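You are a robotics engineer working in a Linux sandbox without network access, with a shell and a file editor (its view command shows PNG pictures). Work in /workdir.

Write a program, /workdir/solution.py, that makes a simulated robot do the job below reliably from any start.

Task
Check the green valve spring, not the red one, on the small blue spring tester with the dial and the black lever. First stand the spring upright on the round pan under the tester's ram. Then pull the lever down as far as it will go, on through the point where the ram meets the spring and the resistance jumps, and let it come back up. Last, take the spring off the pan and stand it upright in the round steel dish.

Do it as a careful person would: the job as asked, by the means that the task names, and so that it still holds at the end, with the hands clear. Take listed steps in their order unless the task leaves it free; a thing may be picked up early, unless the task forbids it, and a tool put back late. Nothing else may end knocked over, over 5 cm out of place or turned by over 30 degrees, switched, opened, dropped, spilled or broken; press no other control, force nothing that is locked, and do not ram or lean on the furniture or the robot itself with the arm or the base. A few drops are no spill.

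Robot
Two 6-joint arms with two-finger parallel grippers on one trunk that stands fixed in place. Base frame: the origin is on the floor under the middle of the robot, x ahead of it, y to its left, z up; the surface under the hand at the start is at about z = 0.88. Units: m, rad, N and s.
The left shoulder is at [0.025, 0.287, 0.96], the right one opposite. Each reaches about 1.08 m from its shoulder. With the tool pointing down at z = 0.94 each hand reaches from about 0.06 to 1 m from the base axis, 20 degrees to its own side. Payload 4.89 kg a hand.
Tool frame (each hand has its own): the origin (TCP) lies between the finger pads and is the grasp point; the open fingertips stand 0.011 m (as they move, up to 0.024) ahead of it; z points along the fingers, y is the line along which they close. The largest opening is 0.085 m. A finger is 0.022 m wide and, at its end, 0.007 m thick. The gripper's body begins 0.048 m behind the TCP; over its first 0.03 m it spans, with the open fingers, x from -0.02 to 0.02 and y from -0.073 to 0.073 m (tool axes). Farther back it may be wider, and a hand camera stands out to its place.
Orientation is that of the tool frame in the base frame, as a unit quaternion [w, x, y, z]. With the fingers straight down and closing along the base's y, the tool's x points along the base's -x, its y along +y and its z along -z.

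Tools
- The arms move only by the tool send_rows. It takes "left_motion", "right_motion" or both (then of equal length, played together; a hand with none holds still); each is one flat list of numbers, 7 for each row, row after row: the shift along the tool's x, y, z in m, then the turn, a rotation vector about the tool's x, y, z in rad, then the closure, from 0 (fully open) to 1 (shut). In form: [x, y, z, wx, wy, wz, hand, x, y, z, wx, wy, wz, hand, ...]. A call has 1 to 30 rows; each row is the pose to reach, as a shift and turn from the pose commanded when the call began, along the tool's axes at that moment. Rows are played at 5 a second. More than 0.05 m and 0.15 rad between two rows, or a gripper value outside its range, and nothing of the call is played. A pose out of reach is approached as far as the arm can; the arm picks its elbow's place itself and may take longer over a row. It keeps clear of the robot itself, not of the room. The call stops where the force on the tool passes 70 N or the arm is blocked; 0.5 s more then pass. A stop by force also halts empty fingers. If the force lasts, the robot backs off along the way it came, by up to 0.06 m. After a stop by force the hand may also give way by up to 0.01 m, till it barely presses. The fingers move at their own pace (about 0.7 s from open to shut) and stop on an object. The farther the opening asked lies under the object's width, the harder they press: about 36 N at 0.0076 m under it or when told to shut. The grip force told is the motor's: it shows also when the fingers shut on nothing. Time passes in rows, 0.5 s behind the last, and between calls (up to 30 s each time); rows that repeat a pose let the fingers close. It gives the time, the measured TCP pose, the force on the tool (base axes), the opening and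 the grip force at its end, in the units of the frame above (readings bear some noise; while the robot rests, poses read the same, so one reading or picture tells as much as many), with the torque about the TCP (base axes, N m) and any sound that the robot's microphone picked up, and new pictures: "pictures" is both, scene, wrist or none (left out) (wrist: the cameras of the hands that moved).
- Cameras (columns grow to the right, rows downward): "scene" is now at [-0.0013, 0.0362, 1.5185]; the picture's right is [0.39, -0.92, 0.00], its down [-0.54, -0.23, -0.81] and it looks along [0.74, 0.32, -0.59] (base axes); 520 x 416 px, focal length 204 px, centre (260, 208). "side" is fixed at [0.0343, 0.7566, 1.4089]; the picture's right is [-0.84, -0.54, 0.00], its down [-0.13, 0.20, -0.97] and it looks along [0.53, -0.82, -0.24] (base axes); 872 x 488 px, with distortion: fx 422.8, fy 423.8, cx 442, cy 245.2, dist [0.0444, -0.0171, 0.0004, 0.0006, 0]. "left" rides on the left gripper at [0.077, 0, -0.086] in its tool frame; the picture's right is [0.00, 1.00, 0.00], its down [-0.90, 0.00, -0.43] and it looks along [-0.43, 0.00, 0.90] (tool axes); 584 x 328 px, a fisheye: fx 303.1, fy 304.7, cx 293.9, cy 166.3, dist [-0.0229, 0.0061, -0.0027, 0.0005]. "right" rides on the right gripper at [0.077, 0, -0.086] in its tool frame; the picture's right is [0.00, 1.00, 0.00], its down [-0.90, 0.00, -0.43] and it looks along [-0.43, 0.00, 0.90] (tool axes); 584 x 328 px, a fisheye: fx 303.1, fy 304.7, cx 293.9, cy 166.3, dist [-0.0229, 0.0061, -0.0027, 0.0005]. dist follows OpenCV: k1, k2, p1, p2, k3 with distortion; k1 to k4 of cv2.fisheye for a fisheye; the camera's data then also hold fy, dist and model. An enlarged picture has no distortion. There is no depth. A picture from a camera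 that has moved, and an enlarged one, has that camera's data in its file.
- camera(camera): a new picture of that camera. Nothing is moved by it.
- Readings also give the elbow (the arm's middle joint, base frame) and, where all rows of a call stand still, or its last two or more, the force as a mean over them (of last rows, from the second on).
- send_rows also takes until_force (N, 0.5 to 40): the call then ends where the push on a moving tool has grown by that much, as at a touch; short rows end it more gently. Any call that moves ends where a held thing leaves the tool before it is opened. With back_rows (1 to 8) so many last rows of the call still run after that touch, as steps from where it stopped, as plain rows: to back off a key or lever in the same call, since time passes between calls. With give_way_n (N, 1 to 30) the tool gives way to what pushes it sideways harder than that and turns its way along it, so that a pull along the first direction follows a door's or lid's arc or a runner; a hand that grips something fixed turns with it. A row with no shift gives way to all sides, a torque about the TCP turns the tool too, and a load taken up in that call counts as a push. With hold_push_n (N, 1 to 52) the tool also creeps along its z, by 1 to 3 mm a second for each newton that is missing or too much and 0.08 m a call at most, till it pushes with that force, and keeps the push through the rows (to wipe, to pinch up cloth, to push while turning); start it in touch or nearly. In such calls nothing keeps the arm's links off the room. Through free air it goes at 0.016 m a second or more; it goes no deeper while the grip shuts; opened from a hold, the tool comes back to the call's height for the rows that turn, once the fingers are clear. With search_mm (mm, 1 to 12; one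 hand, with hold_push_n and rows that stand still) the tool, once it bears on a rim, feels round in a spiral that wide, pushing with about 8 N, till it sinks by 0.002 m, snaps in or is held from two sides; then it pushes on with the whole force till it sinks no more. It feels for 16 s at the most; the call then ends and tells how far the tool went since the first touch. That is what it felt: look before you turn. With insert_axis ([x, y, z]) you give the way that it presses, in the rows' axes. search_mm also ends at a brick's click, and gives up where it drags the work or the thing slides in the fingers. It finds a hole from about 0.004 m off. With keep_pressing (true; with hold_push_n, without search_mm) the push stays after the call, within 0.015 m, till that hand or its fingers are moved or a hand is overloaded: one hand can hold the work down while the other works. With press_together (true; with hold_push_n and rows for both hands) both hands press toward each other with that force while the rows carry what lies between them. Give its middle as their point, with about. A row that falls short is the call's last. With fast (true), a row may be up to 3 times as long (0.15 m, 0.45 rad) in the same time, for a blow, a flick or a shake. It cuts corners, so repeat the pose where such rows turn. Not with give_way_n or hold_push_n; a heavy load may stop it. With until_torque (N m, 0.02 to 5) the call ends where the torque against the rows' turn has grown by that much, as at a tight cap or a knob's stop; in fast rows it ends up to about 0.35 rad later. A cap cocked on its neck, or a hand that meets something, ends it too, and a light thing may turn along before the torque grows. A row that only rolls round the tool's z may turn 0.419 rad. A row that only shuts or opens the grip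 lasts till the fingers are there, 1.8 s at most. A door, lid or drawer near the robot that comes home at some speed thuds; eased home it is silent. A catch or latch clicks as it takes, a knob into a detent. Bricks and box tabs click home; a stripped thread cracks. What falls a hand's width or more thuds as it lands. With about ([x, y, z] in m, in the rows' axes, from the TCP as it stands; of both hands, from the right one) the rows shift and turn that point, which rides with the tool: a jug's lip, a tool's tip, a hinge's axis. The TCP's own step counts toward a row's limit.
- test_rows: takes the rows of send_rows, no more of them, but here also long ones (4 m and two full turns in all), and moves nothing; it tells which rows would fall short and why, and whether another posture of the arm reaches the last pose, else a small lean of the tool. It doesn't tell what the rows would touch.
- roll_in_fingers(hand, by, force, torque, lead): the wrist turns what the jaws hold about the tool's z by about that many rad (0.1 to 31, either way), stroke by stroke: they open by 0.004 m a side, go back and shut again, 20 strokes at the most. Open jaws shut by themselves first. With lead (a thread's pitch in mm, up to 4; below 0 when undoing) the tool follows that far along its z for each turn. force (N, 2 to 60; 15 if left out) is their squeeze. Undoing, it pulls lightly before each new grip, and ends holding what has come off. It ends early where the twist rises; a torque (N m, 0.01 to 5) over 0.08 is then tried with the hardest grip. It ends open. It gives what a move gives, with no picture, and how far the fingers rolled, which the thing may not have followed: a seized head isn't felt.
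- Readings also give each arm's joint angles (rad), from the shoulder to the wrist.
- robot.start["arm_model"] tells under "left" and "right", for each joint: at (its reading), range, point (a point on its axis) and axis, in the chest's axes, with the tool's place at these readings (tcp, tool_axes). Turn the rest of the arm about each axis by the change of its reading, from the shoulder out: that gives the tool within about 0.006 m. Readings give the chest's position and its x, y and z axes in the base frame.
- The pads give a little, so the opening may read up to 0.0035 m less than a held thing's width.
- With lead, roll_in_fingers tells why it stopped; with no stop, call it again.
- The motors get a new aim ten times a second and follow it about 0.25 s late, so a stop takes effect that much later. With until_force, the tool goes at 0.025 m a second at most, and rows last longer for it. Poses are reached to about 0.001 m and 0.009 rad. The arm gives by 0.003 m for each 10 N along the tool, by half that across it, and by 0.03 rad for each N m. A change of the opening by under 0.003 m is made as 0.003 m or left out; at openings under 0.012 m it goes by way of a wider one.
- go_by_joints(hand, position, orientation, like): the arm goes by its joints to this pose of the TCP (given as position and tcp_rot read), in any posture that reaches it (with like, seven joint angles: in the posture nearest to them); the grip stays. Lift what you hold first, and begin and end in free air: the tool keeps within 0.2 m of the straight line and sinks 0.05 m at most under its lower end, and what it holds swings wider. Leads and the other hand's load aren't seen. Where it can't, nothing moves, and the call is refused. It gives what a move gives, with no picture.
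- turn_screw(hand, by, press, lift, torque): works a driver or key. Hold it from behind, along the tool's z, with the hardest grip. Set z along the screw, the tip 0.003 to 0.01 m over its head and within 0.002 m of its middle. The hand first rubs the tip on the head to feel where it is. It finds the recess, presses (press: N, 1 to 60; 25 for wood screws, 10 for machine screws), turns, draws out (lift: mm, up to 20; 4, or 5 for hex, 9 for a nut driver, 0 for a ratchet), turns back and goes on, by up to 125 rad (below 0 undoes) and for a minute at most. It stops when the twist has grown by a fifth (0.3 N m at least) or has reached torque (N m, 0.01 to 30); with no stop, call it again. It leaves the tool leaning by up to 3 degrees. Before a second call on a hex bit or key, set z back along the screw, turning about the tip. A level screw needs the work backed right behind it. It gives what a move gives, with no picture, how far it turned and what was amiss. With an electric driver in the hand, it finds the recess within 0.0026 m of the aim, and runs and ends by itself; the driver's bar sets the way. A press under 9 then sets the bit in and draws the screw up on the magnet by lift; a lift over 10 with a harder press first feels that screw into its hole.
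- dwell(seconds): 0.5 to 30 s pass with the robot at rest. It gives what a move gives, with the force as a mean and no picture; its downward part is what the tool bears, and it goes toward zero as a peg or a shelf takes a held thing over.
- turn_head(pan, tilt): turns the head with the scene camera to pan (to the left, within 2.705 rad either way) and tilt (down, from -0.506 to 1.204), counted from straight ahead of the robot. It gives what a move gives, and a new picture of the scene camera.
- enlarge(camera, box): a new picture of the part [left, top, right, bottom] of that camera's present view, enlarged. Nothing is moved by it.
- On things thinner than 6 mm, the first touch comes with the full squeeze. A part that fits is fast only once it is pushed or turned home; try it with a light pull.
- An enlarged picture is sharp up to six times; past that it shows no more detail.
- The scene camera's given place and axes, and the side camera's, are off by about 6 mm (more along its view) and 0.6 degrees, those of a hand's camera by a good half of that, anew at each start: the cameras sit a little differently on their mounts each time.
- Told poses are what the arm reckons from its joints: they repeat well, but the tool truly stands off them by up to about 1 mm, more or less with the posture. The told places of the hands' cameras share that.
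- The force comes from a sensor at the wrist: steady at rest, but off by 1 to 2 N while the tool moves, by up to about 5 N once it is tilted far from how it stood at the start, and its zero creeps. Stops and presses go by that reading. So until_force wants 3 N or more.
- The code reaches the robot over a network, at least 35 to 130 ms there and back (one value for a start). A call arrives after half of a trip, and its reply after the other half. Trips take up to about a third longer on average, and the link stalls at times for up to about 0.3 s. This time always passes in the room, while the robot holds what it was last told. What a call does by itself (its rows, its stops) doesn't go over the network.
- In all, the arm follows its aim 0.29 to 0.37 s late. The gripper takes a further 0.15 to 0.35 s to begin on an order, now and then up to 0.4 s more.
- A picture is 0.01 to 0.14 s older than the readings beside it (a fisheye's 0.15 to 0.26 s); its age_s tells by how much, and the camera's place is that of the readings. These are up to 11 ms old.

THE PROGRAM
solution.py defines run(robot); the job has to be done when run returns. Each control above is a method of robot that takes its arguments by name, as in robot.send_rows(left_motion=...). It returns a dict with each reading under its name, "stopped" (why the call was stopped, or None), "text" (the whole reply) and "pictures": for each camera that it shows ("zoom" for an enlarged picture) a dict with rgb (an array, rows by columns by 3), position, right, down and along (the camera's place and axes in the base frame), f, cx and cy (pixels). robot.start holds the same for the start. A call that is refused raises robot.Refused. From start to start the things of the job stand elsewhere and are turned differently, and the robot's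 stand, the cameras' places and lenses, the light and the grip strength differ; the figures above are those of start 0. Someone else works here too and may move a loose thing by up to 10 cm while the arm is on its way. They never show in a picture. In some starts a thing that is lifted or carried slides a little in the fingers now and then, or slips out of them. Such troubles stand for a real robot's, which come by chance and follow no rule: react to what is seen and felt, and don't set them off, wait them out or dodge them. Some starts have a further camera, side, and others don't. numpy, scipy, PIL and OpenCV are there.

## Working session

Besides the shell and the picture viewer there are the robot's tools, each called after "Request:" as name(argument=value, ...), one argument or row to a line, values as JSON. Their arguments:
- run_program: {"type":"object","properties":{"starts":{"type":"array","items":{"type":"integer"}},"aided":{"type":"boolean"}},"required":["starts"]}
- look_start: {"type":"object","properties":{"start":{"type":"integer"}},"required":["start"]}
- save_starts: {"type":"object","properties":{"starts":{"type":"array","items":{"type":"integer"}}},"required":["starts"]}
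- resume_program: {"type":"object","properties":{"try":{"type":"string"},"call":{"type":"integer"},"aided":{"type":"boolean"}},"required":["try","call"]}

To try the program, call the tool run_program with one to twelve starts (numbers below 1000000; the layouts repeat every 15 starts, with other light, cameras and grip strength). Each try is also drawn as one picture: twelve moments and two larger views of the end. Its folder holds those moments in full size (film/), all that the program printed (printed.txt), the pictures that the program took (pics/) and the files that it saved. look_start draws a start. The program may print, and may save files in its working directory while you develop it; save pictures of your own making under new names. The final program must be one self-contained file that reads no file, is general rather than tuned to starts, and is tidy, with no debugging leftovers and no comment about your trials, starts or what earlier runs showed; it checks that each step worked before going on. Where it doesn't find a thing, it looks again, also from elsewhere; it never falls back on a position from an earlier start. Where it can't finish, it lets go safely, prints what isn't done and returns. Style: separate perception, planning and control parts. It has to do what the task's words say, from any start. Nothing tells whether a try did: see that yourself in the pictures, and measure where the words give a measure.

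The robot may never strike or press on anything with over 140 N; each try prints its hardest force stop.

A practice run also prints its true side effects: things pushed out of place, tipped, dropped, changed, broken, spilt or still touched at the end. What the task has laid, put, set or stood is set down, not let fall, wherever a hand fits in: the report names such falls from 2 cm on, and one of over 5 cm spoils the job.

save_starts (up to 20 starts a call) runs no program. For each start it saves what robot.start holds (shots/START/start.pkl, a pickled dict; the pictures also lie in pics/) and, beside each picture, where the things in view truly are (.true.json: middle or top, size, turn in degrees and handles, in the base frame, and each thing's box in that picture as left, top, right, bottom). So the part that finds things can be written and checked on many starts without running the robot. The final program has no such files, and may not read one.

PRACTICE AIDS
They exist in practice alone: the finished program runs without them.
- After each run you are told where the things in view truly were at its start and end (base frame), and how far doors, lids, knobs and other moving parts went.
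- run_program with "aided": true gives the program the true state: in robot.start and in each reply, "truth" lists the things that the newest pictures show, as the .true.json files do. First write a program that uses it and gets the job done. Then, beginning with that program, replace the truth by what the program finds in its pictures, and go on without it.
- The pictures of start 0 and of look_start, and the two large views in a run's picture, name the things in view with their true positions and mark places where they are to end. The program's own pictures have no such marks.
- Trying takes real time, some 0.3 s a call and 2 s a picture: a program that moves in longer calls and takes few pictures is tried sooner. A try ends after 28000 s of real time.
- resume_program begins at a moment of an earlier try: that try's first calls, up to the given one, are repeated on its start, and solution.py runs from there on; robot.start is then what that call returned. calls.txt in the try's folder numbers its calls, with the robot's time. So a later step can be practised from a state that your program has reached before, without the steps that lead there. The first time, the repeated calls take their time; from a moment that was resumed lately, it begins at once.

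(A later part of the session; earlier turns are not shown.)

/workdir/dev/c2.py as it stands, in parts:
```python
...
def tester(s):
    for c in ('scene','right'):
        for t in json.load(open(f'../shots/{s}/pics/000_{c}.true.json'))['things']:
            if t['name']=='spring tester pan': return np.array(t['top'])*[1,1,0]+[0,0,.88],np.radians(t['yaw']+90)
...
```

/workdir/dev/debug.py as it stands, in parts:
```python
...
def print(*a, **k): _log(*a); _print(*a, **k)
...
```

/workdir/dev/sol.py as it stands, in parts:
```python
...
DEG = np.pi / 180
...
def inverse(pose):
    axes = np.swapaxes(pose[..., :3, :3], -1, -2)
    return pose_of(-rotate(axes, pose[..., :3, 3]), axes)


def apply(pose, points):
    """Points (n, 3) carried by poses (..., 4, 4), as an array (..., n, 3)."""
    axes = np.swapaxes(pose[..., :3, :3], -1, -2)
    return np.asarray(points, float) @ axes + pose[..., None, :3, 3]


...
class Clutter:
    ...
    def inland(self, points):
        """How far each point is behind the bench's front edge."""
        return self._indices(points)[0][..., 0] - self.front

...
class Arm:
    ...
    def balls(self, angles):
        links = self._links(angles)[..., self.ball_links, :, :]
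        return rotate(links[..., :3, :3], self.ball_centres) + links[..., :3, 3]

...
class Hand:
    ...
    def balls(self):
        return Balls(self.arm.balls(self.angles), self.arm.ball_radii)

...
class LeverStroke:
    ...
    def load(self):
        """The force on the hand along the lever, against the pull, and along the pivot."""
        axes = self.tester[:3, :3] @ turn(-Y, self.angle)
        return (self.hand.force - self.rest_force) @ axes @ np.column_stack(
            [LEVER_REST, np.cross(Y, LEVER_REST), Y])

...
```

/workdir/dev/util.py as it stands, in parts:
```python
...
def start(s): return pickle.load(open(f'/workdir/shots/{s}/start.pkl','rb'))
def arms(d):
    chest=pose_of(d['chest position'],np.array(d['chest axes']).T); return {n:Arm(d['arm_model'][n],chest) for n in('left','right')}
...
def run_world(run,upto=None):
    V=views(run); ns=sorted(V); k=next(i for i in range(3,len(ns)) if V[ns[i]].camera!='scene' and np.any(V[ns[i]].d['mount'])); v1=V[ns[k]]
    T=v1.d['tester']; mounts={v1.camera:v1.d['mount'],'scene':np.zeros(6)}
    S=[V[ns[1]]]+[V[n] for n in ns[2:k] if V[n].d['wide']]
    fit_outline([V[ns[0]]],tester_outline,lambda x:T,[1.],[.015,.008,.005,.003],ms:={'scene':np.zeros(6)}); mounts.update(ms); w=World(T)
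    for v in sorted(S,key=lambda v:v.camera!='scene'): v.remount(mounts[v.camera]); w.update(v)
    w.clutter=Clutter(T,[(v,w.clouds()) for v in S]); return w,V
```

View /workdir/runs/031_start171/film.png

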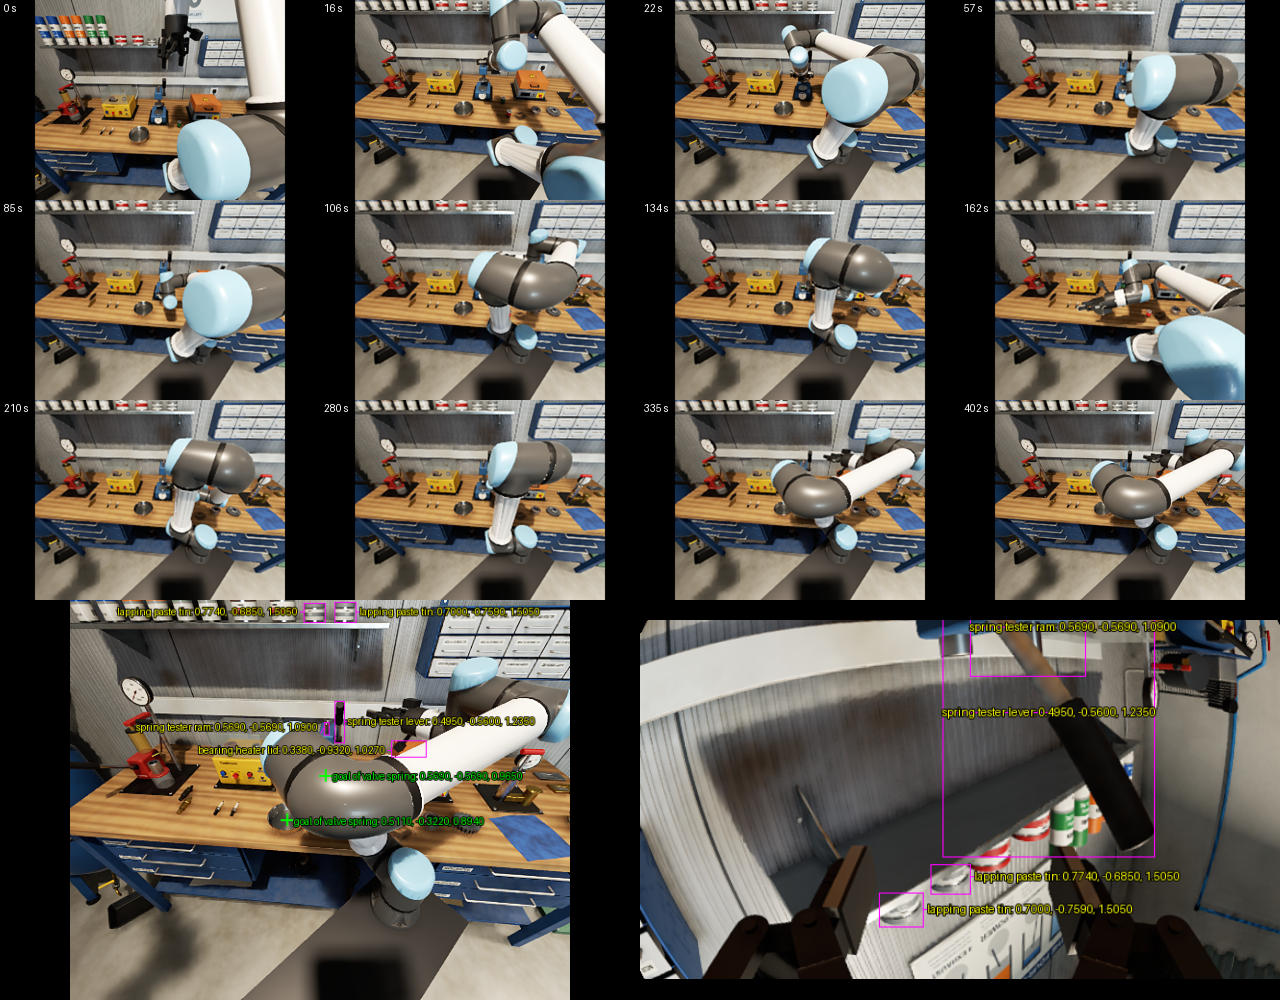

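View /workdir/runs/031_start171/film/10_335s.png

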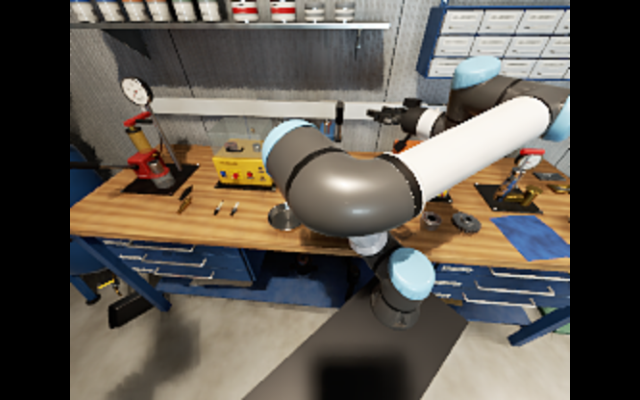

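```bash
cd /workdir; cat dev/util.py; grep -n "class Clutter" -A95 src/c_things.py; cat runs/031_start171/printed.txt | head -5
```

```text
import json,pickle,glob,time,sys,os
import sol
from sol import *
np.set_printoptions(precision=4,suppress=True,linewidth=170)
def pic(path):
    d=json.load(open(path[:-4]+'.json')); d['rgb']=cv2.imread(path)[...,::-1].copy(); return d
def hand_parts(p,opening=0.085):
    v=View(p,'x'); tool=v.told@inverse(HAND_CAMERA)
    return [apply(tool,b.skin(0.02)) for b in finger_boxes(opening)]
def truth(s):
    th={}
    for f in glob.glob(f'/workdir/shots/{s%15}/pics/*.true.json'):
        for t in json.load(open(f))['things']: th[t['name']]=t
    t=th['spring tester pan']; T=pose_of([*t['top'][:2],.88],turn(Z,(t['yaw']+90)*DEG))
    return T,np.array([*th['valve spring']['centre'][:2],.88]),np.array([*th['parts dish']['top'][:2],.88])
def draw(view,pose,outline,im=None,col=(0,255,0)):
    im=view.rgb[...,::-1].copy() if im is None else im
    o=outline(apply(inverse(pose),[view.eye])[0])
    for u in view.project(apply(pose,o[:,:3])):
        if np.all(np.abs(u)<5000): cv2.circle(im,tuple((u*16).astype(int)),20,col,-1,cv2.LINE_AA,4)
    return im
def sheet(ims,cols,out='/workdir/v/a.png',size=None):
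    if size: ims=[cv2.resize(i,None,fx=size/max(i.shape[:2]),fy=size/max(i.shape[:2]),interpolation=cv2.INTER_AREA) for i in ims]
    h=max(i.shape[0] for i in ims); w=max(i.shape[1] for i in ims); M=np.zeros((-(-len(ims)//cols)*h,cols*w,3),np.uint8)
    for k,i in enumerate(ims): M[k//cols*h:k//cols*h+i.shape[0],k%cols*w:k%cols*w+i.shape[1]]=i
    cv2.imwrite(out,M)
def mapsim(v):
    m=v.maps; cols=np.array([[255,80,0],[0,255,0],[0,0,255],[0,130,160],[255,255,255],[110,0,110],[0,0,0]],float)
    return np.clip(m@cols,0,255).astype(np.uint8)
def start(s): return pickle.load(open(f'/workdir/shots/{s}/start.pkl','rb'))
def arms(d):
    chest=pose_of(d['chest position'],np.array(d['chest axes']).T); return {n:Arm(d['arm_model'][n],chest) for n in('left','right')}
def scene_world(s):
    d=start(s); T,g,di=truth(s); v=View(d['pictures']['scene'],'scene'); mounts={'scene':np.zeros(6)}
    fit_outline([v],tester_outline,lambda x:T,[1.],[.025,.015,.008,.005],mounts)
    w=World(T); w.update(v); w.dish=di; w.green=pose_of(g); w.clutter=Clutter(T,[(v,w.clouds())]); return d,w,v
def views(run):
    out={}
    for d in pickle.load(open(sorted(glob.glob(f'/workdir/runs/{run}*/views.pkl'),key=len)[0],'rb')):
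        R=d['told'][:3,:3]; p=dict(rgb=cv2.imdecode(d['rgb'],1),right=R[:,0],down=R[:,1],along=R[:,2],position=d['told'][:3,3],f=d['focal'][0],fy=d['focal'][1],cx=d['centre'][0]+.5,cy=d['centre'][1]+.5)
        if d['fisheye'] is not None: p.update(dist=d['fisheye'],model='fisheye')
        v=View(p,d['camera'],d['mount'],*(() if d['camera']=='scene' else (d['tool'],d['opening']))); v.arms=[Balls(*a) for a in d.get('arms',[])]; v.d=d; out[d['n']]=v
    return out
def label(im,t): im=np.ascontiguousarray(im); cv2.putText(im,str(t),(5,30),0,1,(0,255,255),2); return im
def greens(v): return [np.array(t['centre']) for t in v.d['truth'] if t['name']=='valve spring']
def run_world(run,upto=None):
    V=views(run); ns=sorted(V); k=next(i for i in range(3,len(ns)) if V[ns[i]].camera!='scene' and np.any(V[ns[i]].d['mount'])); v1=V[ns[k]]
    T=v1.d['tester']; mounts={v1.camera:v1.d['mount'],'scene':np.zeros(6)}
    S=[V[ns[1]]]+[V[n] for n in ns[2:k] if V[n].d['wide']]
    fit_outline([V[ns[0]]],tester_outline,lambda x:T,[1.],[.015,.008,.005,.003],ms:={'scene':np.zeros(6)}); mounts.update(ms); w=World(T)
    for v in sorted(S,key=lambda v:v.camera!='scene'): v.remount(mounts[v.camera]); w.update(v)
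    w.clutter=Clutter(T,[(v,w.clouds()) for v in S]); return w,V
318:class Clutter:
319-    """The room that other things may take up: all that hides the bench top's wood.
320-
321-    Each sighting is a view with the point clouds of the known things in it, which count
322-    as see-through. What lies behind the work area is taken to be solid.
323-    """
324-    CELL = 0.01
325-
326-    def __init__(self, tester, sightings):
327-        self.tester = tester
328-        ticks = [np.arange(-0.5, 0.32, self.CELL), np.arange(-0.7, 0.7, self.CELL),
329-                 np.arange(0, 0.36, self.CELL)]
330-        self.corner = np.array([tick[0] for tick in ticks])
331-        cells = apply(tester, lattice(*ticks)).reshape(*map(len, ticks), 3)
332-        clear = np.zeros(cells.shape[:3], bool)
333-        for view, known in sightings:
334-            see_through = cv2.dilate(view.cover(known), np.ones((7, 7))) > 0
335-            bare = (view.maps[..., WOOD] > 0.5) | see_through
336-            bare = cv2.morphologyEx(bare.astype(np.float32), cv2.MORPH_OPEN, np.ones((5, 5)))
337-            clear |= view.sample(bare * view.free, view.project(cells)) > 0.5
338-        self.wood = ndimage.binary_opening(clear[..., 0], np.ones((3, 3)), border_value=1)
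339-        clear[..., 0] = self.wood
340-        on_bench = np.cumsum(self.wood[:, np.abs(ticks[1]) < 0.3].mean(1) > 0.5) > 2
341-        self.front = ticks[0][on_bench.argmax()] - 2.5 * self.CELL
342-        taken = (np.cumsum(clear, axis=2) == 0) & on_bench[:, None, None]
343-        breadth = ndimage.maximum_filter(ndimage.distance_transform_edt(taken[..., 0]), 5)
344-        taken &= ticks[2] < 4 * self.CELL * breadth[..., None]  # nothing tall stands on a sliver
345-        taken[..., 1:] |= taken[..., :-1].copy()
346-        footprints = cv2.morphologyEx(np.uint8(taken[..., 0]), cv2.MORPH_CLOSE, np.ones((5, 5)))
347-        machines = cv2.morphologyEx(footprints, cv2.MORPH_OPEN, np.ones((13, 13))) > 0
348-        taken[machines] = True
349-        taken[:-3, :, 4:20] |= machines[3:, :, None]  # knobs and handles stand out at the front
350-        self.gaps = (ndimage.distance_transform_edt(~taken) - 0.5) * self.CELL
351-
352-    def _indices(self, points):
353-        local = (points - self.tester[:3, 3]) @ self.tester[:3, :3]
354-        return local, np.moveaxis((local - self.corner) / self.CELL, -1, 0)
355-
356-    def distance(self, points):
357-        local, indices = self._indices(points)
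358-        inside = np.clip(indices.T, 0, np.array(self.gaps.shape) - 1).T
359-        gaps = np.hypot(ndimage.map_coordinates(self.gaps, inside, order=1),
360-                        np.linalg.norm(indices - inside, axis=0) * self.CELL)
361-        return np.minimum(gaps, room_behind(local[..., 2]) - local[..., 0])
362-
363-    def inland(self, points):
364-        """How far each point is behind the bench's front edge."""
365-        return self._indices(points)[0][..., 0] - self.front
366-
367-    def elbow_room(self, points):
368-        """How far the bare bench top reaches round each point."""
369-        room = ndimage.distance_transform_edt(self.wood) * self.CELL
370-        return ndimage.map_coordinates(room, self._indices(points)[1][:2], order=1)
371-
Setback: stopped in row 6 (right hand): the held thing left the tool; the commanded pose is now the measured one
Setback: no free path was found
Setback: no free path was found
Setback: no free path was found
Setback: no free path was found
```

```bash
cd /workdir; cat dev/debug.py; cat dev/worlds.py; cat dev/p3.py
```

```text
# ---- dev-only tracing ----
import pickle as _pk, time as _time, traceback as _tb
np.set_printoptions(precision=4, suppress=True, linewidth=170)
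_S = dict(views=[], truth={}, job=None, n=0)
def _log(*a):
    j = _S['job']
    with open('log.txt', 'a') as f: _print('[%3d %5.1f]' % (_S['n'], j.hand.readings['clock'] if j else 0), *a, file=f)
_print = print
def print(*a, **k): _log(*a); _print(*a, **k)
def _wrap(cls, name, after=None, before=None):
    f = getattr(cls, name)
    def g(self, *a, **k):
        if before: before(self, *a, **k)
        t = _time.process_time(); r = f(self, *a, **k)
        if after: after(self, r, _time.process_time() - t, *a, **k)
        return r
    setattr(cls, name, g)
class _Robot:
    def __init__(s, r): s._r = r; s.start = r.start; s.Refused = r.Refused
    def __getattr__(s, n):
        f = getattr(s._r, n)
        def g(**k):
            _S['n'] += 1; rep = f(**k)
            if rep.get('pictures'): _S['last_truth'] = rep.get('truth')
            if rep.get('stopped'): _log('STOP', rep['stopped'][:90])
            return rep
        return g
def _view_after(self, v, t, camera, box, **hand):
    v.n = _S['n']; v.truth = _S.get('last_truth') or []; j = _S['job']
    _S['views'].append(dict(n=v.n, camera=camera, wide=box is None, rgb=cv2.imencode('.png', v.rgb)[1], told=v.told, focal=v.focal, centre=v.centre, fisheye=v.fisheye, truth=v.truth, tool=j.hand.pose, opening=j.hand.opening, held=j.held, mount=self.mounts[camera].copy(), tester=j.world and j.world.tester, dish=j.world and j.world.dish, arms=[(a.centres, a.radii) for a in v.arms]))
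_wrap(Eyes, '_view', _view_after)
def _err(v, name, p, key):
    c = [(p - np.array(t[key])) * 1e3 for t in getattr(v, 'truth', []) if t['name'] == name]
    return min(c, key=np.linalg.norm).round(1) if c else p.round(3)
_upd = World.update
def _update(self, v, holding=False):
    d, r = self.dish, self.reds; ok = _upd(self, v, holding)
    _log(' see#%d' % getattr(v, 'n', -1), v.camera, 'G', (_err(v, 'valve spring', apply(self.green, [.017 * Z])[0], 'centre'), round(float(self.green[2, 2]))) if ok else '-',
         'R', _err(v, 'valve spring', apply(self.reds[-1], [.017 * Z])[0], 'centre') if self.reds is not r else '-', 'D', _err(v, 'parts dish', self.dish + .014 * Z, 'top') if self.dish is not d else '-' if self.dish_sure else 'UNSURE')
    return ok
World.update = _update
def _way(w): 
    if w is None: return None
    f = w.poses[-1]; return 'at %s z %s y %s open %.0f worth %.1f q5 %.1f' % (f[:3, 3].round(3), f[:3, 2].round(2), f[:3, 1].round(2), w.opening * 1e3, w.worth * 1e3, w.angles[4])
_wrap(Planner, 'next_transfer', lambda s, r, t, *a: _log('transfer %.1fs' % t, r and (_way(r.pick), r.direct)))
_wrap(Planner, 'way_to_unload', lambda s, r, t, *a: _log('unload %.1fs' % t, _way(r)))
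_wrap(Planner, 'way_to_roll', lambda s, r, t, *a: _log('roll %.1fs' % t, _way(r[0]), r[1]))
_wrap(Planner, 'way_to_lever', lambda s, r, t, *a: _log('lever %.1fs' % t, _way(r)))
_wrap(Planner, 'travel', lambda s, r, t, goal, *a: _log('travel %.1fs' % t, goal.round(2), r and (len(r[0]), round(float(r[1].min()), 3))))
def _survey(s, r, t):
    tr = [x for v in s.views for x in getattr(v, 'truth', []) if x['name'] == 'spring tester pan']; T = s.world.tester
    _log('survey', r, s.hand.name, 'tester', ((T[:3, 3] - [*tr[0]['top'][:2], .88]) * 1e3).round(1) if tr else T[:3, 3], 'yaw %.2f' % (np.arctan2(T[1, 0], T[0, 0]) / DEG), 'mount', s.eyes.mounts[s.hand.name])
_wrap(Job, 'survey', _survey)
def _held(s): 
    h = s.held; tr = [(apply(inverse(s.hand.pose), [t['centre']])[0] * 1e3).round(1) for t in _S.get('last_truth') or [] if t['name'] == 'valve spring']
    return 'c %s pitch %.1f' % ((apply(h, [.017 * Z])[0] * 1e3).round(1), np.arctan2(-h[2, 2], h[0, 2]) / DEG) + ' true %s' % tr[:1]
_wrap(Job, 'grip_stays', lambda s, r, t: _log('grip', r, _held(s), 'w', s.hand.opening))
_wrap(Hand, 'feel', lambda s, r, t, goal, **k: _log('feel', r, 'left %.1f' % ((s.pose[2, 3] - goal[2, 3]) * 1e3), 'F', s.force, 'T', s._reading('torque')))
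_wrap(Hand, 'clasp', lambda s, r, t, w: _log('clasp', r, s.opening, s._reading('finger_force'), 'F', s.force))
_wrap(LeverStroke, 'turn_to', lambda s, r, t, *a: _log('  aim %.1f is %.1f' % (s.aim / DEG, s.angle / DEG), s.load.round(1), 'T', s.hand._reading('torque'), s.hand.opening))
_fl = find_lever
def find_lever(*a):
    r = _fl(*a); _log('lever at', r and round(r / DEG, 1)); return r
_fm = fit_hand_mount
def fit_hand_mount(*a):
    r = _fm(*a); _log('pads', r[0][:3] * 1e3, round(r[1], 2)); return r
_fo = find_spring_by_outline
def find_spring_by_outline(*a):
    r = _fo(*a); _log('by outline', r is not None); return r
_fh = find_held_spring
def find_held_spring(*a):
    r = _fh(*a)
    if r is None: _log('HELD NOT SEEN')
    return r
_mv = Hand.play
def _move(s, poses, *a, **k):
    goal = poses[-1] if len(poses) else None
    try: _mv(s, poses, *a, **k)
    except Setback: _log('move miss', difference(s.pose, goal), s.force, s.angles, ''); raise
Hand.play = _move
_init = Job.__init__
def _job(self, robot): _init(self, robot); _S['job'] = self
Job.__init__ = _job
_run = run
def run(robot):
    if 'scene' not in (robot.start.get('pictures') or {}): robot.start['pictures'] = {c: robot.camera(camera=c)['pictures'][c] for c in ('scene', 'left', 'right')}
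    try: _run(_Robot(robot))
    except Exception: _tb.print_exc(file=__import__('sys').stdout)
    finally:
        _pk.dump(_S['views'], open('views.pkl', 'wb')); _log('END')
from util import *
from multiprocessing import Pool
RUNS={**{s:f'011_start{s}' for s in range(8)},**{s:f'015_start{s}' for s in (3,5,6,7,8,13)},**{s%15:f'016_start{s}' for s in (9,10,11,12,14,15,16,17,19)}}
def one(s): return s,(run_world(RUNS[s])[0],arms(start(s)))
W=dict(Pool(2).map(one,range(15),1)); pickle.dump(W,open('worlds.pkl','wb'))
for s,(w,A) in W.items():
    L=lambda p:apply(inverse(w.tester),[p])[0][:2].round(3)
    print(s,'front %.3f'%w.clutter.front,'green',L(w.green[:3,3]),'dish',L(w.dish),'red',[L(r[:3,3]) for r in w.reds],'tester',w.tester[:2,3].round(2))
from util import *
from multiprocessing import Pool
W=pickle.load(open('/workdir/dev/worlds.pkl','rb'))
def case(a):
    run,s,k=a; rng=np.random.default_rng(k+1000*s); w0,A=W[run]; w=replace(w0)
    name=min(A,key=lambda n:np.linalg.norm(A[n].points[0]-w.tester[:3,3])); names=[name]+[n for n in A if n!=name]
    while True:
        todish=rng.random()<.5; a=w0.dish if todish else w0.green[:3,3]
        p=a+(w.tester@[-.08,0,0,1]-[*a,1])[:3]*rng.random()+[*rng.normal(0,.06,2),0]
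        st=rng.choice([0,1,1,1,2])
        if k>=200: st=1; p=apply(w0.tester,[[rng.uniform(.05,.22),rng.choice([-1,1])*rng.uniform(.11,.27),0]])[0]
        elif k>=100: st=1; todish=True; p=w0.dish+[*rng.uniform(-.05,.05,2),0]
        if 200>k>=100 and np.linalg.norm(p-w0.dish)<.025: continue
        g=resting_poses(np.array([*p[:2],rng.uniform(0,6.28),st*np.pi/2]),w.tester,w.supports())
        pts=apply(g,np.vstack([SPRING.skin(.005)]))
        if nearest(w.obstacles(),pts).min()>-.0015 and apply(inverse(w.tester),[p])[0][0]>-.345: break
    w.green=g; goals=dish_goals(w) if todish else pan_goals(w); log=[]; t=time.time(); q=np.array([.3,.1,1.8,.2,-1.8,0])
    failed={n:[] for n in A}; held=None
    def fail(n,way): failed[n].append(A[n].solve(way.poses[-1],A[n].flip_of(way.angles)))
    for i in range(12 if k<200 else 3):
        if held is None:
            for n in names:
                o=A[[m for m in A if m!=n][0]]; pl=Planner(w,A[n],q,Balls(o.balls(PARKED),o.ball_radii),None,failed[n]); tr=pl.next_transfer(goals)
                if tr: break
            if not tr:
                for n in names:
                    o=A[[m for m in A if m!=n][0]]; pl=Planner(w,A[n],q,Balls(o.balls(PARKED),o.ball_radii),None,failed[n]); way,draw=pl.way_to_roll()
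                    if way: break
                if not way or not pl.travel(way.angles,0): log.append('NONE'); break
                log.append('roll%d/%d'%(np.arcsin(-way.poses[-1][2,2])/DEG,way.worth*1e3)); w.green=shifted(w.green,draw*.4); continue
            if not pl.travel(tr.pick.angles,tr.pick.opening): log.append('np'); fail(n,tr.pick); continue
            held=between_fingers(inverse(tr.pick.poses[-1])@w.green); log.append(n[0]+('E' if is_held_by_ends(held) else '')+'%d'%(tr.pick.opening*1e3))
            w.green=None; q=tr.pick.angles; tg=tr.goals
        pl=Planner(w,A[n],q,pl.robot[0],held,failed[n]); way=pl.way_to_unload(tg)
        if not way: log.append('NOUNLOAD'); break
        if not pl.travel(way.angles,grip_width(held)): log.append('np2'); fail(n,way); tg=goals; continue
        log[-1]+='x'*int(way.angles[4]*q[4]<0)
        w.green=way.poses[-1]@held; q=way.angles; held=None
        if (is_in_dish(w) if todish else is_on_pan(w)): log.append('ok'); break
    return s,k,st,apply(inverse(w.tester),[spring_middle(g)])[0].round(3),int(np.arctan2(g[1,2],g[0,2])/DEG),todish,log,round(time.time()-t),g
if __name__=='__main__':
    with Pool(os.cpu_count()) as P: R=P.map(case,[(s,s,k) for s in range(15) for k in range(int(sys.argv[1]))] if sys.argv[1].isdigit() else [(s,s,k) for s,k in eval(sys.argv[1])],1)
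    for r in R:
        if r[6][-1]!='ok' or len(sys.argv)>2: print(*r[:-1])
    from collections import Counter
    print(Counter(len(r[6])-1 if r[6][-1]=='ok' else r[6][-1] for r in R),np.percentile([r[7] for r in R],[50,90,100]))
    pickle.dump(R,open('/tmp/p3.pkl' if sys.argv[1].isdigit() else '/tmp/p3b.pkl','wb'))
```

```bash
cd /workdir/dev; cat > q1.py <<'E'
from util import *
w,V=run_world('031_start171')
d=start(6); print(d['arm_model']['right'])
A=arms(d)['right']
q=np.array([-1.775,-0.559,1.969,0.129,0.215,-2.754])
c=A.balls(q); L=apply(inverse(w.tester),c)
print('front',w.clutter.front)
for l,p,pl,r in zip(A.ball_links,c,L,A.ball_radii):
    if l<=2: print(l,p,pl,r, 'inland %.3f'%w.clutter.inland(p[None])[0])
print(A.points,A.axes)
W=pickle.load(open('worlds.pkl','rb'))
for s,(w,AA) in W.items():
    print(s,'front %.3f'%w.clutter.front,{n:round(float(w.clutter.inland(a.points[:1])[0]),3) for n,a in AA.items()}, {n:a.points[1].round(3) for n,a in AA.items()}, 'yaw %.0f'%(np.arctan2(w.tester[1,0],w.tester[0,0])/DEG))
E
python q1.py
```

```text
{'at': [-0.29583, -0.26965, 0.0, 0.91543, 0.6463, 1.57062, -0.29618], 'range': [[-2.96706, 2.96706], [-1.65806, 1.95477], [0.0, 0.0], [0.03491, 2.86234], [-1.15192, 4.76475], [-2.96706, 2.96706], [-3.05433, 3.05433]], 'point': [[0.06, -0.42, 0.0], [0.1002, -0.288, 0.0], [0.1002, -0.288, 0.0], [-0.0462, -0.3803, 0.4096], [0.1794, -0.4491, 0.7227], [0.2165, -0.3276, 0.7227], [0.3122, -0.3568, 0.6228]], 'axis': [[0.0, 0.0, 1.0], [0.2916, 0.9566, 0.0], [0.0, 0.0, 0.0], [0.2916, 0.9566, 0.0], [-0.2916, -0.9566, 0.0], [-0.9566, 0.2916, -0.0005], [0.0005, 0.0, -1.0]], 'slides': [False, False, False, False, False, False, False], 'tcp': [0.3122, -0.3568, 0.4807], 'tool_axes': [[-1.0, -0.0003, -0.0005], [-0.0003, 1.0, 0.0], [0.0005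, 0.0, -1.0]]}
front -0.3749999999999999
0 [ 0.06   -0.42    0.9598] [-0.4679 -0.2546  0.0781] 0.075 inland -0.093
0 [ 0.06   -0.42    0.9265] [-0.4679 -0.2546  0.0448] 0.075 inland -0.093
0 [ 0.06   -0.42    0.8931] [-0.4679 -0.2546  0.0115] 0.075 inland -0.093
0 [ 0.06   -0.42    0.8598] [-0.4679 -0.2546 -0.0219] 0.075 inland -0.093
1 [ 0.1951 -0.4479  0.9598] [-0.3525 -0.1789  0.0781] 0.062 inland 0.022
1 [ 0.1993 -0.4279  0.9926] [-0.3637 -0.1618  0.1109] 0.062 inland 0.011
1 [ 0.2034 -0.4078  1.0253] [-0.375  -0.1447  0.1437] 0.062 inland 0.000
1 [ 0.2076 -0.3877  1.0581] [-0.3862 -0.1275  0.1764] 0.062 inland -0.011
1 [ 0.2117 -0.3677  1.0908] [-0.3974 -0.1104  0.2092] 0.062 inland -0.022
1 [ 0.2159 -0.3476  1.1236] [-0.4086 -0.0933  0.2419] 0.062 inland -0.034
1 [ 0.22   -0.3276  1.1563] [-0.4198 -0.0761  0.2747] 0.062 inland -0.045
1 [ 0.2242 -0.3075  1.1891] [-0.4311 -0.059   0.3074] 0.062 inland -0.056
1 [ 0.2283 -0.2875  1.2218] [-0.4423 -0.0419  0.3402] 0.062 inland -0.067
1 [ 0.2325 -0.2674  1.2546] [-0.4535 -0.0248  0.3729] 0.062 inland -0.079
1 [ 0.2366 -0.2474  1.2873] [-0.4647 -0.0076  0.4057] 0.062 inland -0.090
1 [ 0.2408 -0.2273  1.3201] [-0.476   0.0095  0.4384] 0.062 inland -0.101
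2 [ 0.2408 -0.2273  1.3201] [-0.476   0.0095  0.4384] 0.062 inland -0.101
2 [ 0.2087 -0.2207  1.3201] [-0.5034 -0.0084  0.4384] 0.062 inland -0.128
2 [ 0.1766 -0.214   1.3201] [-0.5308 -0.0264  0.4384] 0.062 inland -0.156
2 [ 0.1446 -0.2074  1.3201] [-0.5581 -0.0443  0.4384] 0.062 inland -0.183
2 [ 0.1125 -0.2008  1.3201] [-0.5855 -0.0623  0.4384] 0.062 inland -0.211
2 [ 0.1125 -0.2008  1.3201] [-0.5855 -0.0623  0.4384] 0.05 inland -0.211
2 [ 0.1047 -0.2386  1.3264] [-0.5643 -0.0946  0.4447] 0.05 inland -0.189
2 [ 0.0968 -0.2765  1.3327] [-0.5431 -0.127   0.451 ] 0.05 inland -0.168
2 [ 0.089  -0.3144  1.3389] [-0.5219 -0.1594  0.4573] 0.05 inland -0.147
2 [ 0.0811 -0.3523  1.3452] [-0.5007 -0.1917  0.4636] 0.05 inland -0.126
2 [ 0.0733 -0.3902  1.3515] [-0.4795 -0.2241  0.4699] 0.05 inland -0.105
2 [ 0.0654 -0.4281  1.3578] [-0.4583 -0.2565  0.4761] 0.05 inland -0.083
2 [ 0.0576 -0.466   1.3641] [-0.4371 -0.2888  0.4824] 0.05 inland -0.062
2 [ 0.0498 -0.5039  1.3704] [-0.4159 -0.3212  0.4887] 0.05 inland -0.041
2 [ 0.0419 -0.5418  1.3766] [-0.3947 -0.3536  0.495 ] 0.05 inland -0.020
2 [ 0.0341 -0.5796  1.3829] [-0.3735 -0.3859  0.5013] 0.05 inland 0.002
[[ 0.06   -0.42    0.9598]
 [ 0.1002 -0.288   0.9598]
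 [-0.0462 -0.3803  1.3694]
 [ 0.1794 -0.4491  1.6825]
 [ 0.2165 -0.3276  1.6825]
 [ 0.3122 -0.3567  1.5826]] [[ 0.      0.      1.    ]
 [ 0.2914  0.9566  0.    ]
 [ 0.2914  0.9566  0.    ]
 [-0.2914 -0.9566  0.    ]
 [-0.9566  0.2914 -0.0005]
 [ 0.0005  0.     -1.    ]]
0 front -0.365 {'left': -0.281, 'right': -0.276} {'left': array([0.025, 0.287, 0.96 ]), 'right': array([-0.006, -0.299,  0.96 ])} yaw -0
1 front -0.365 {'left': -0.329, 'right': -0.331} {'left': array([-0.005,  0.299,  0.96 ]), 'right': array([ 0.013, -0.29 ,  0.96 ])} yaw 0
2 front -0.365 {'left': -0.331, 'right': -0.33} {'left': array([-0.   ,  0.296,  0.96 ]), 'right': array([ 0.012, -0.291,  0.96 ])} yaw -0
3 front -0.375 {'left': -0.319, 'right': -0.321} {'left': array([-0.004,  0.298,  0.96 ]), 'right': array([ 0.034, -0.284,  0.96 ])} yaw 0
4 front -0.365 {'left': -0.336, 'right': -0.329} {'left': array([-0.003,  0.297,  0.96 ]), 'right': array([ 0.025, -0.286,  0.96 ])} yaw -1
5 front -0.365 {'left': -0.281, 'right': -0.275} {'left': array([0.022, 0.287, 0.96 ]), 'right': array([-0.001, -0.296,  0.96 ])} yaw -0
6 front -0.375 {'left': -0.689, 'right': -0.091} {'left': array([0.059, 0.282, 0.96 ]), 'right': array([ 0.1  , -0.288,  0.96 ])} yaw -45
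7 front -0.375 {'left': -0.321, 'right': -0.32} {'left': array([-0.014,  0.304,  0.96 ]), 'right': array([ 0.017, -0.289,  0.96 ])} yaw -0
8 front -0.365 {'left': -0.332, 'right': -0.332} {'left': array([0.   , 0.296, 0.96 ]), 'right': array([ 0.004, -0.294,  0.96 ])} yaw -0
9 front -0.365 {'left': -0.332, 'right': -0.33} {'left': array([-0.006,  0.299,  0.96 ]), 'right': array([ 0.024, -0.287,  0.96 ])} yaw -0
10 front -0.365 {'left': -0.324, 'right': -0.331} {'left': array([0.012, 0.291, 0.96 ]), 'right': array([ 0.018, -0.288,  0.96 ])} yaw 0
11 front -0.365 {'left': -0.329, 'right': -0.331} {'left': array([0.016, 0.289, 0.96 ]), 'right': array([ 0.011, -0.291,  0.96 ])} yaw 0
12 front -0.365 {'left': -0.329, 'right': -0.331} {'left': array([0.003, 0.294, 0.96 ]), 'right': array([ 0.023, -0.287,  0.96 ])} yaw 0
13 front -0.375 {'left': -0.318, 'right': -0.322} {'left': array([0.006, 0.293, 0.96 ]), 'right': array([ 0.017, -0.289,  0.96 ])} yaw 0
14 front -0.365 {'left': -0.328, 'right': -0.333} {'left': array([-0.008,  0.3  ,  0.96 ]), 'right': array([ 0.014, -0.29 ,  0.96 ])} yaw 0
```

```bash
cd /workdir; grep -v "aim\|travel" runs/031_start162/log.txt | cut -c1-200 | tail -110
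```

```text
[ 87 183.5] transfer 1.8s ('at [ 0.667 -0.381  0.915] z [ 0.41 -0.49 -0.77] y [-0.77 -0.64  0.  ] open 56 worth 4.5 q5 2.1', False)
[ 91 207.0]  see#91 right G - R - D -
[ 91 207.0] by outline True
[ 93 210.2]  see#93 right G - R - D -
[ 93 210.2] by outline True
[ 96 216.4]  see#96 right G - R - D -
[ 96 216.4] by outline True
[ 97 219.2] clasp True 0.0355 31.3 F [-1.  -1.7  1.3]
[101 224.1]  see#101 right G - R - D -
[101 224.1] HELD NOT SEEN
[101 224.1] grip True c [-7.3  0.  13.8] pitch 50.0 true [] w 0.0355
[101 224.1] unload 0.4s at [ 0.634 -0.247  0.914] z [ 0.41 -0.49 -0.77] y [-0.77 -0.64  0.  ] open 56 worth 13.5 q5 2.2
[103 230.2]  see#103 right G - R - D -
[103 230.2] HELD NOT SEEN
[103 230.2] grip True c [-7.3  0.  13.8] pitch 50.0 true [] w 0.0355
[105 233.9]  see#105 right G - R [ 0.589 -0.373  0.899] D -
[105 233.9] HELD NOT SEEN
[105 233.9] grip True c [-7.3  0.  13.8] pitch 50.0 true [] w 0.0355
[108 240.2] STOP stopped in row 20 (right hand): the force on the tool changed by as much as was asked; the
[108 244.8] feel True left 35.4 F [-0.7 -0.6  1.4] T [ 0.22 -0.06  0.11]
[114 252.6]  see#114 right G (array([ 0.637, -0.249,  0.899]), 1) R - D -
[114 252.6] transfer 1.5s ('at [ 0.63  -0.248  0.908] z [ 0.91 -0.16 -0.39] y [-0.17 -0.98  0.  ] open 56 worth 2.0 q5 -2.0', True)
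[120 274.0]  see#120 right G (array([ 0.636, -0.249,  0.899]), 1) R [ 0.59  -0.374  0.899] D -
[122 280.3]  see#122 right G (array([ 0.637, -0.249,  0.899]), 1) R [ 0.589 -0.371  0.899] D -
[125 288.5]  see#125 right G (array([ 0.637, -0.25 ,  0.899]), 1) R - D -
[126 291.7] clasp True 0.0355 30.5 F [-1.1  1.3  1.2]
[128 293.6] STOP stopped in row 6 (right hand): the held thing left the tool; the commanded pose is now the
[128 295.5] move miss (array([-0.0007, -0.0001, -0.0001]), array([ 0., -0.,  0.])) [-0.5  1.   1.5] [ 0.257  0.195  2.039  0.229 -1.963  0.176] 
[128 295.5] Setback: stopped in row 6 (right hand): the held thing left the tool; the commanded pose is now the measured one
[131 299.4]  see#131 right G (array([ 0.603, -0.243,  0.899]), 1) R [ 0.59  -0.375  0.899] D -
[131 299.4] transfer 1.6s ('at [ 0.596 -0.241  0.908] z [ 0.91 -0.16 -0.39] y [-0.17 -0.98  0.  ] open 56 worth 10.1 q5 -2.1', True)
[133 304.6]  see#133 right G (array([ 0.602, -0.243,  0.899]), 1) R [ 0.591 -0.375  0.899] D -
[135 310.7]  see#135 right G (array([ 0.603, -0.243,  0.899]), 1) R [ 0.59  -0.374  0.899] D -
[138 318.3]  see#138 right G (array([ 0.603, -0.243,  0.899]), 1) R - D -
[139 321.2] clasp True 0.0355 30.9 F [-1.1  1.4  0.8]
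[141 323.2] STOP stopped in row 6 (right hand): the held thing left the tool; the commanded pose is now the
[141 325.0] move miss (array([-0.0001, -0.0002,  0.0007]), array([-0.0017, -0.0026, -0.0013])) [-0.9  1.   0.3] [ 0.302  0.145  2.098  0.222 -2.004  0.199] 
[141 325.0] Setback: stopped in row 6 (right hand): the held thing left the tool; the commanded pose is now the measured one
[144 329.0]  see#144 right G (array([ 0.528, -0.236,  0.9  ]), 0) R [ 0.59  -0.374  0.899] D -
[146 334.4]  see#146 right G (array([ 0.527, -0.235,  0.9  ]), 0) R [ 0.589 -0.372  0.899] D -
[146 334.4] transfer 0.6s ('at [ 0.514 -0.234  0.914] z [ 0.36 -0.05 -0.93] y [0.13 0.99 0.  ] open 56 worth 4.1 q5 -1.7', True)
[149 346.4]  see#149 right G (array([ 0.527, -0.235,  0.9  ]), 0) R [ 0.591 -0.373  0.899] D -
[151 353.2]  see#151 right G (array([ 0.527, -0.234,  0.9  ]), 0) R [ 0.593 -0.374  0.899] D -
[154 360.7]  see#154 right G (array([ 0.526, -0.233,  0.9  ]), 0) R [ 0.577 -0.379  0.9  ] D -
[155 365.7] clasp True 0.036 30.6 F [-1.   0.2  1.2]
[159 371.0]  see#159 right G - R [ 0.591 -0.373  0.899] D -
[159 371.0] grip True c [-7.   0.  17.5] pitch 20.7 true [] w 0.036
[159 371.0] unload 0.2s at [ 0.742 -0.054  0.997] z [ 0.88  0.33 -0.35] y [ 0.35 -0.94  0.  ] open 56 worth 12.0 q5 -1.5
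[161 378.6] STOP stopped in row 8 (right hand): the held thing left the tool; the commanded pose is now the
[161 380.7] move miss (array([ 0.0344, -0.0031,  0.0194]), array([-0.0057,  0.2125,  0.6118])) [-2.1  1.9 -0.2] [ 0.269  0.255  1.756 -0.12  -1.557 -0.654] 
[162 383.4] Setback: stopped in row 8 (right hand): the held thing left the tool; the commanded pose is now the measured one
[164 385.6]  see#164 right G (array([ 0.669, -0.218,  0.9  ]), 0) R - D -
[166 391.8]  see#166 right G (array([ 0.674, -0.225,  0.9  ]), 0) R - D -
[166 391.8] transfer 2.2s ('at [ 0.67  -0.235  0.911] z [ 0.56  0.31 -0.77] y [-0.49  0.87 -0.  ] open 70 worth 6.8 q5 -1.2', False)
[170 407.4]  see#170 right G (array([ 0.679, -0.222,  0.9  ]), 0) R - D -
[170 407.4] transfer 2.3s ('at [ 0.675 -0.232  0.911] z [ 0.56  0.31 -0.77] y [-0.49  0.87 -0.  ] open 70 worth 8.5 q5 -1.2', False)
[172 413.6]  see#172 right G (array([ 0.679, -0.221,  0.9  ]), 0) R - D -
[174 418.3]  see#174 right G (array([ 0.671, -0.226,  0.9  ]), 0) R - D -
[175 421.8] transfer 2.2s ('at [ 0.669 -0.237  0.911] z [ 0.47  0.44 -0.77] y [-0.69  0.73 -0.  ] open 70 worth 8.4 q5 -1.0', False)
[177 425.4]  see#177 right G (array([ 0.674, -0.227,  0.9  ]), 0) R [ 0.589 -0.373  0.899] D -
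[179 430.0]  see#179 right G (array([ 0.672, -0.226,  0.9  ]), 0) R - D -
[182 436.6]  see#182 right G (array([ 0.666, -0.228,  0.9  ]), 0) R - D -
[185 443.3] transfer 3.4s ('at [ 0.672 -0.231  0.914] z [ 0. -0. -1.] y [-0.89  0.46 -0.  ] open 70 worth 5.6 q5 1.6', False)
[191 464.1]  see#191 right G (array([ 0.675, -0.227,  0.9  ]), 0) R - D -
[193 469.4]  see#193 right G (array([ 0.673, -0.226,  0.9  ]), 0) R - D -
[196 474.7]  see#196 right G (array([ 0.67 , -0.229,  0.9  ]), 0) R - D -
[197 478.4] clasp True 0.0536 30.7 F [-0.7  1.3  5.1]
[201 483.9]  see#201 right G - R - D -
[201 483.9] grip True c [ 0.4  7.2 13.6] pitch 0.0 true [] w 0.0532
[201 483.9] unload 0.4s at [ 0.597 -0.23   0.914] z [-0. -0. -1.] y [ 0.5   0.87 -0.  ] open 70 worth 16.9 q5 1.6
[202 483.9] STOP stopped in row 19 (right hand): the held thing left the tool; the commanded pose is now th
[202 489.0] move miss (array([ 0.0009, -0.0014, -0.0002]), array([-0.0039,  0.001 ,  0.0264])) [ 0.  -0.2  0.6] [0.105 0.185 1.662 1.845 1.574 0.602] 
[203 491.8] Setback: stopped in row 19 (right hand): the held thing left the tool; the commanded pose is now the measured one
[205 493.9]  see#205 right G (array([ 0.511, -0.113,  0.899]), 1) R - D -
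[205 493.9] transfer 1.9s ('at [ 0.514 -0.12   0.908] z [-0.31  0.86 -0.39] y [0.94 0.34 0.  ] open 56 worth 8.6 q5 0.7', True)
[208 505.2]  see#208 right G (array([ 0.512, -0.113,  0.899]), 1) R - D -
[210 510.6]  see#210 right G (array([ 0.512, -0.112,  0.899]), 1) R - D -
[213 517.4]  see#213 right G (array([ 0.512, -0.112,  0.899]), 1) R - D -
[214 520.8] clasp True 0.0352 30.3 F [ 2.7  3.1 -1.9]
[218 526.7]  see#218 right G - R - D -
[218 526.7] grip True c [-7.6  0.  12.9] pitch 23.4 true [] w 0.0352
[218 526.7] unload 0.2s at [ 0.751 -0.057  0.996] z [ 0.45  0.8  -0.4 ] y [ 0.87 -0.5   0.  ] open 56 worth 6.1 q5 0.6
[221 534.8]  see#221 right G - R - D -
[221 534.8] grip True c [-8.4  0.  12.4] pitch 23.0 true [] w 0.0343
[223 539.2]  see#223 right G - R [0.761 0.502 0.9  ] D -
[223 539.2] grip True c [-8.1  0.  12.4] pitch 23.2 true [] w 0.0343
[225 545.3] STOP stopped in row 9 (right hand): the force on the tool changed by as much as was asked; the 
[225 547.8] feel True left 32.5 F [ 0.5  3.4 -1.1] T [ 0.03 -0.08 -0.21]
[230 555.0]  see#230 right G (array([ 0.734, -0.066,  0.985]), 0) R - D -
[235 573.3]  see#235 right G (array([ 0.756, -0.052,  0.984]), 1) R - D -
[235 573.3] lever 0.8s at [ 0.67  -0.097  1.278] z [-0.13  0.78 -0.61] y [0.71 0.5  0.5 ] open 56 worth 35.8 q5 0.7
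[242 596.9] clasp True 0.0252 31.0 F [-7.1 -3.4 -1.6]
[276 661.5] lever at 0.0
[277 661.5]  see#277 right G (array([ 0.756, -0.052,  0.984]), 1) R - D -
[277 661.5] transfer 2.2s ('at [ 0.75  -0.057  1.001] z [ 0.72  0.6  -0.34] y [ 0.64 -0.77  0.  ] open 56 worth 5.8 q5 -0.9', True)
[280 670.8]  see#280 right G (array([ 0.753, -0.053,  0.984]), 1) R - D -
[282 676.8]  see#282 right G (array([ 0.754, -0.052,  0.984]), 1) R - D -
[286 685.7] clasp True 0.0355 30.8 F [-0.3  3.  -1.1]
[290 691.2]  see#290 right G - R - D -
[290 691.2] grip True c [-14.2   0.   14.7] pitch 22.6 true [] w 0.0355
[290 691.2] unload 0.7s at [0.55  0.09  0.932] z [ 0.46  0.8  -0.38] y [ 0.87 -0.5   0.  ] open 56 worth 13.1 q5 -0.9
[292 696.7]  see#292 right G - R [0.84  0.496 0.9  ] D -
[292 696.7] grip True c [-14.4   0.   15.9] pitch 23.0 true [] w 0.0355
[294 701.3]  see#294 right G - R - D -
[294 701.3] grip True c [-14.3   0.   15.5] pitch 21.2 true [] w 0.0355
[297 707.6] STOP stopped in row 22 (right hand): the force on the tool changed by as much as was asked; the
[297 712.7] feel True left 33.1 F [0.5 3.6 0.4] T [ 0.1  -0.11 -0.2 ]
[303 721.1]  see#303 right G (array([0.553, 0.096, 0.913]), 1) R - D -
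[306 732.5] Done: the spring was tested and stands in the dish.
[306 732.5] END
```

```bash
cd /workdir/dev; cat show.py; python show.py 3 031_start162:205,208,210,218,230,235,277,280,303
```

```text
from util import *
ims=[]
for a in sys.argv[2:]:
    r,ns=a.split(':'); V=views(r)
    for n in ns.split(','):
        ims.append(label(V[int(n)].rgb[...,::-1],r[-2:]+':'+n))
c=int(sys.argv[1]); sheet(ims,c,size=min(584,1500//c))
```

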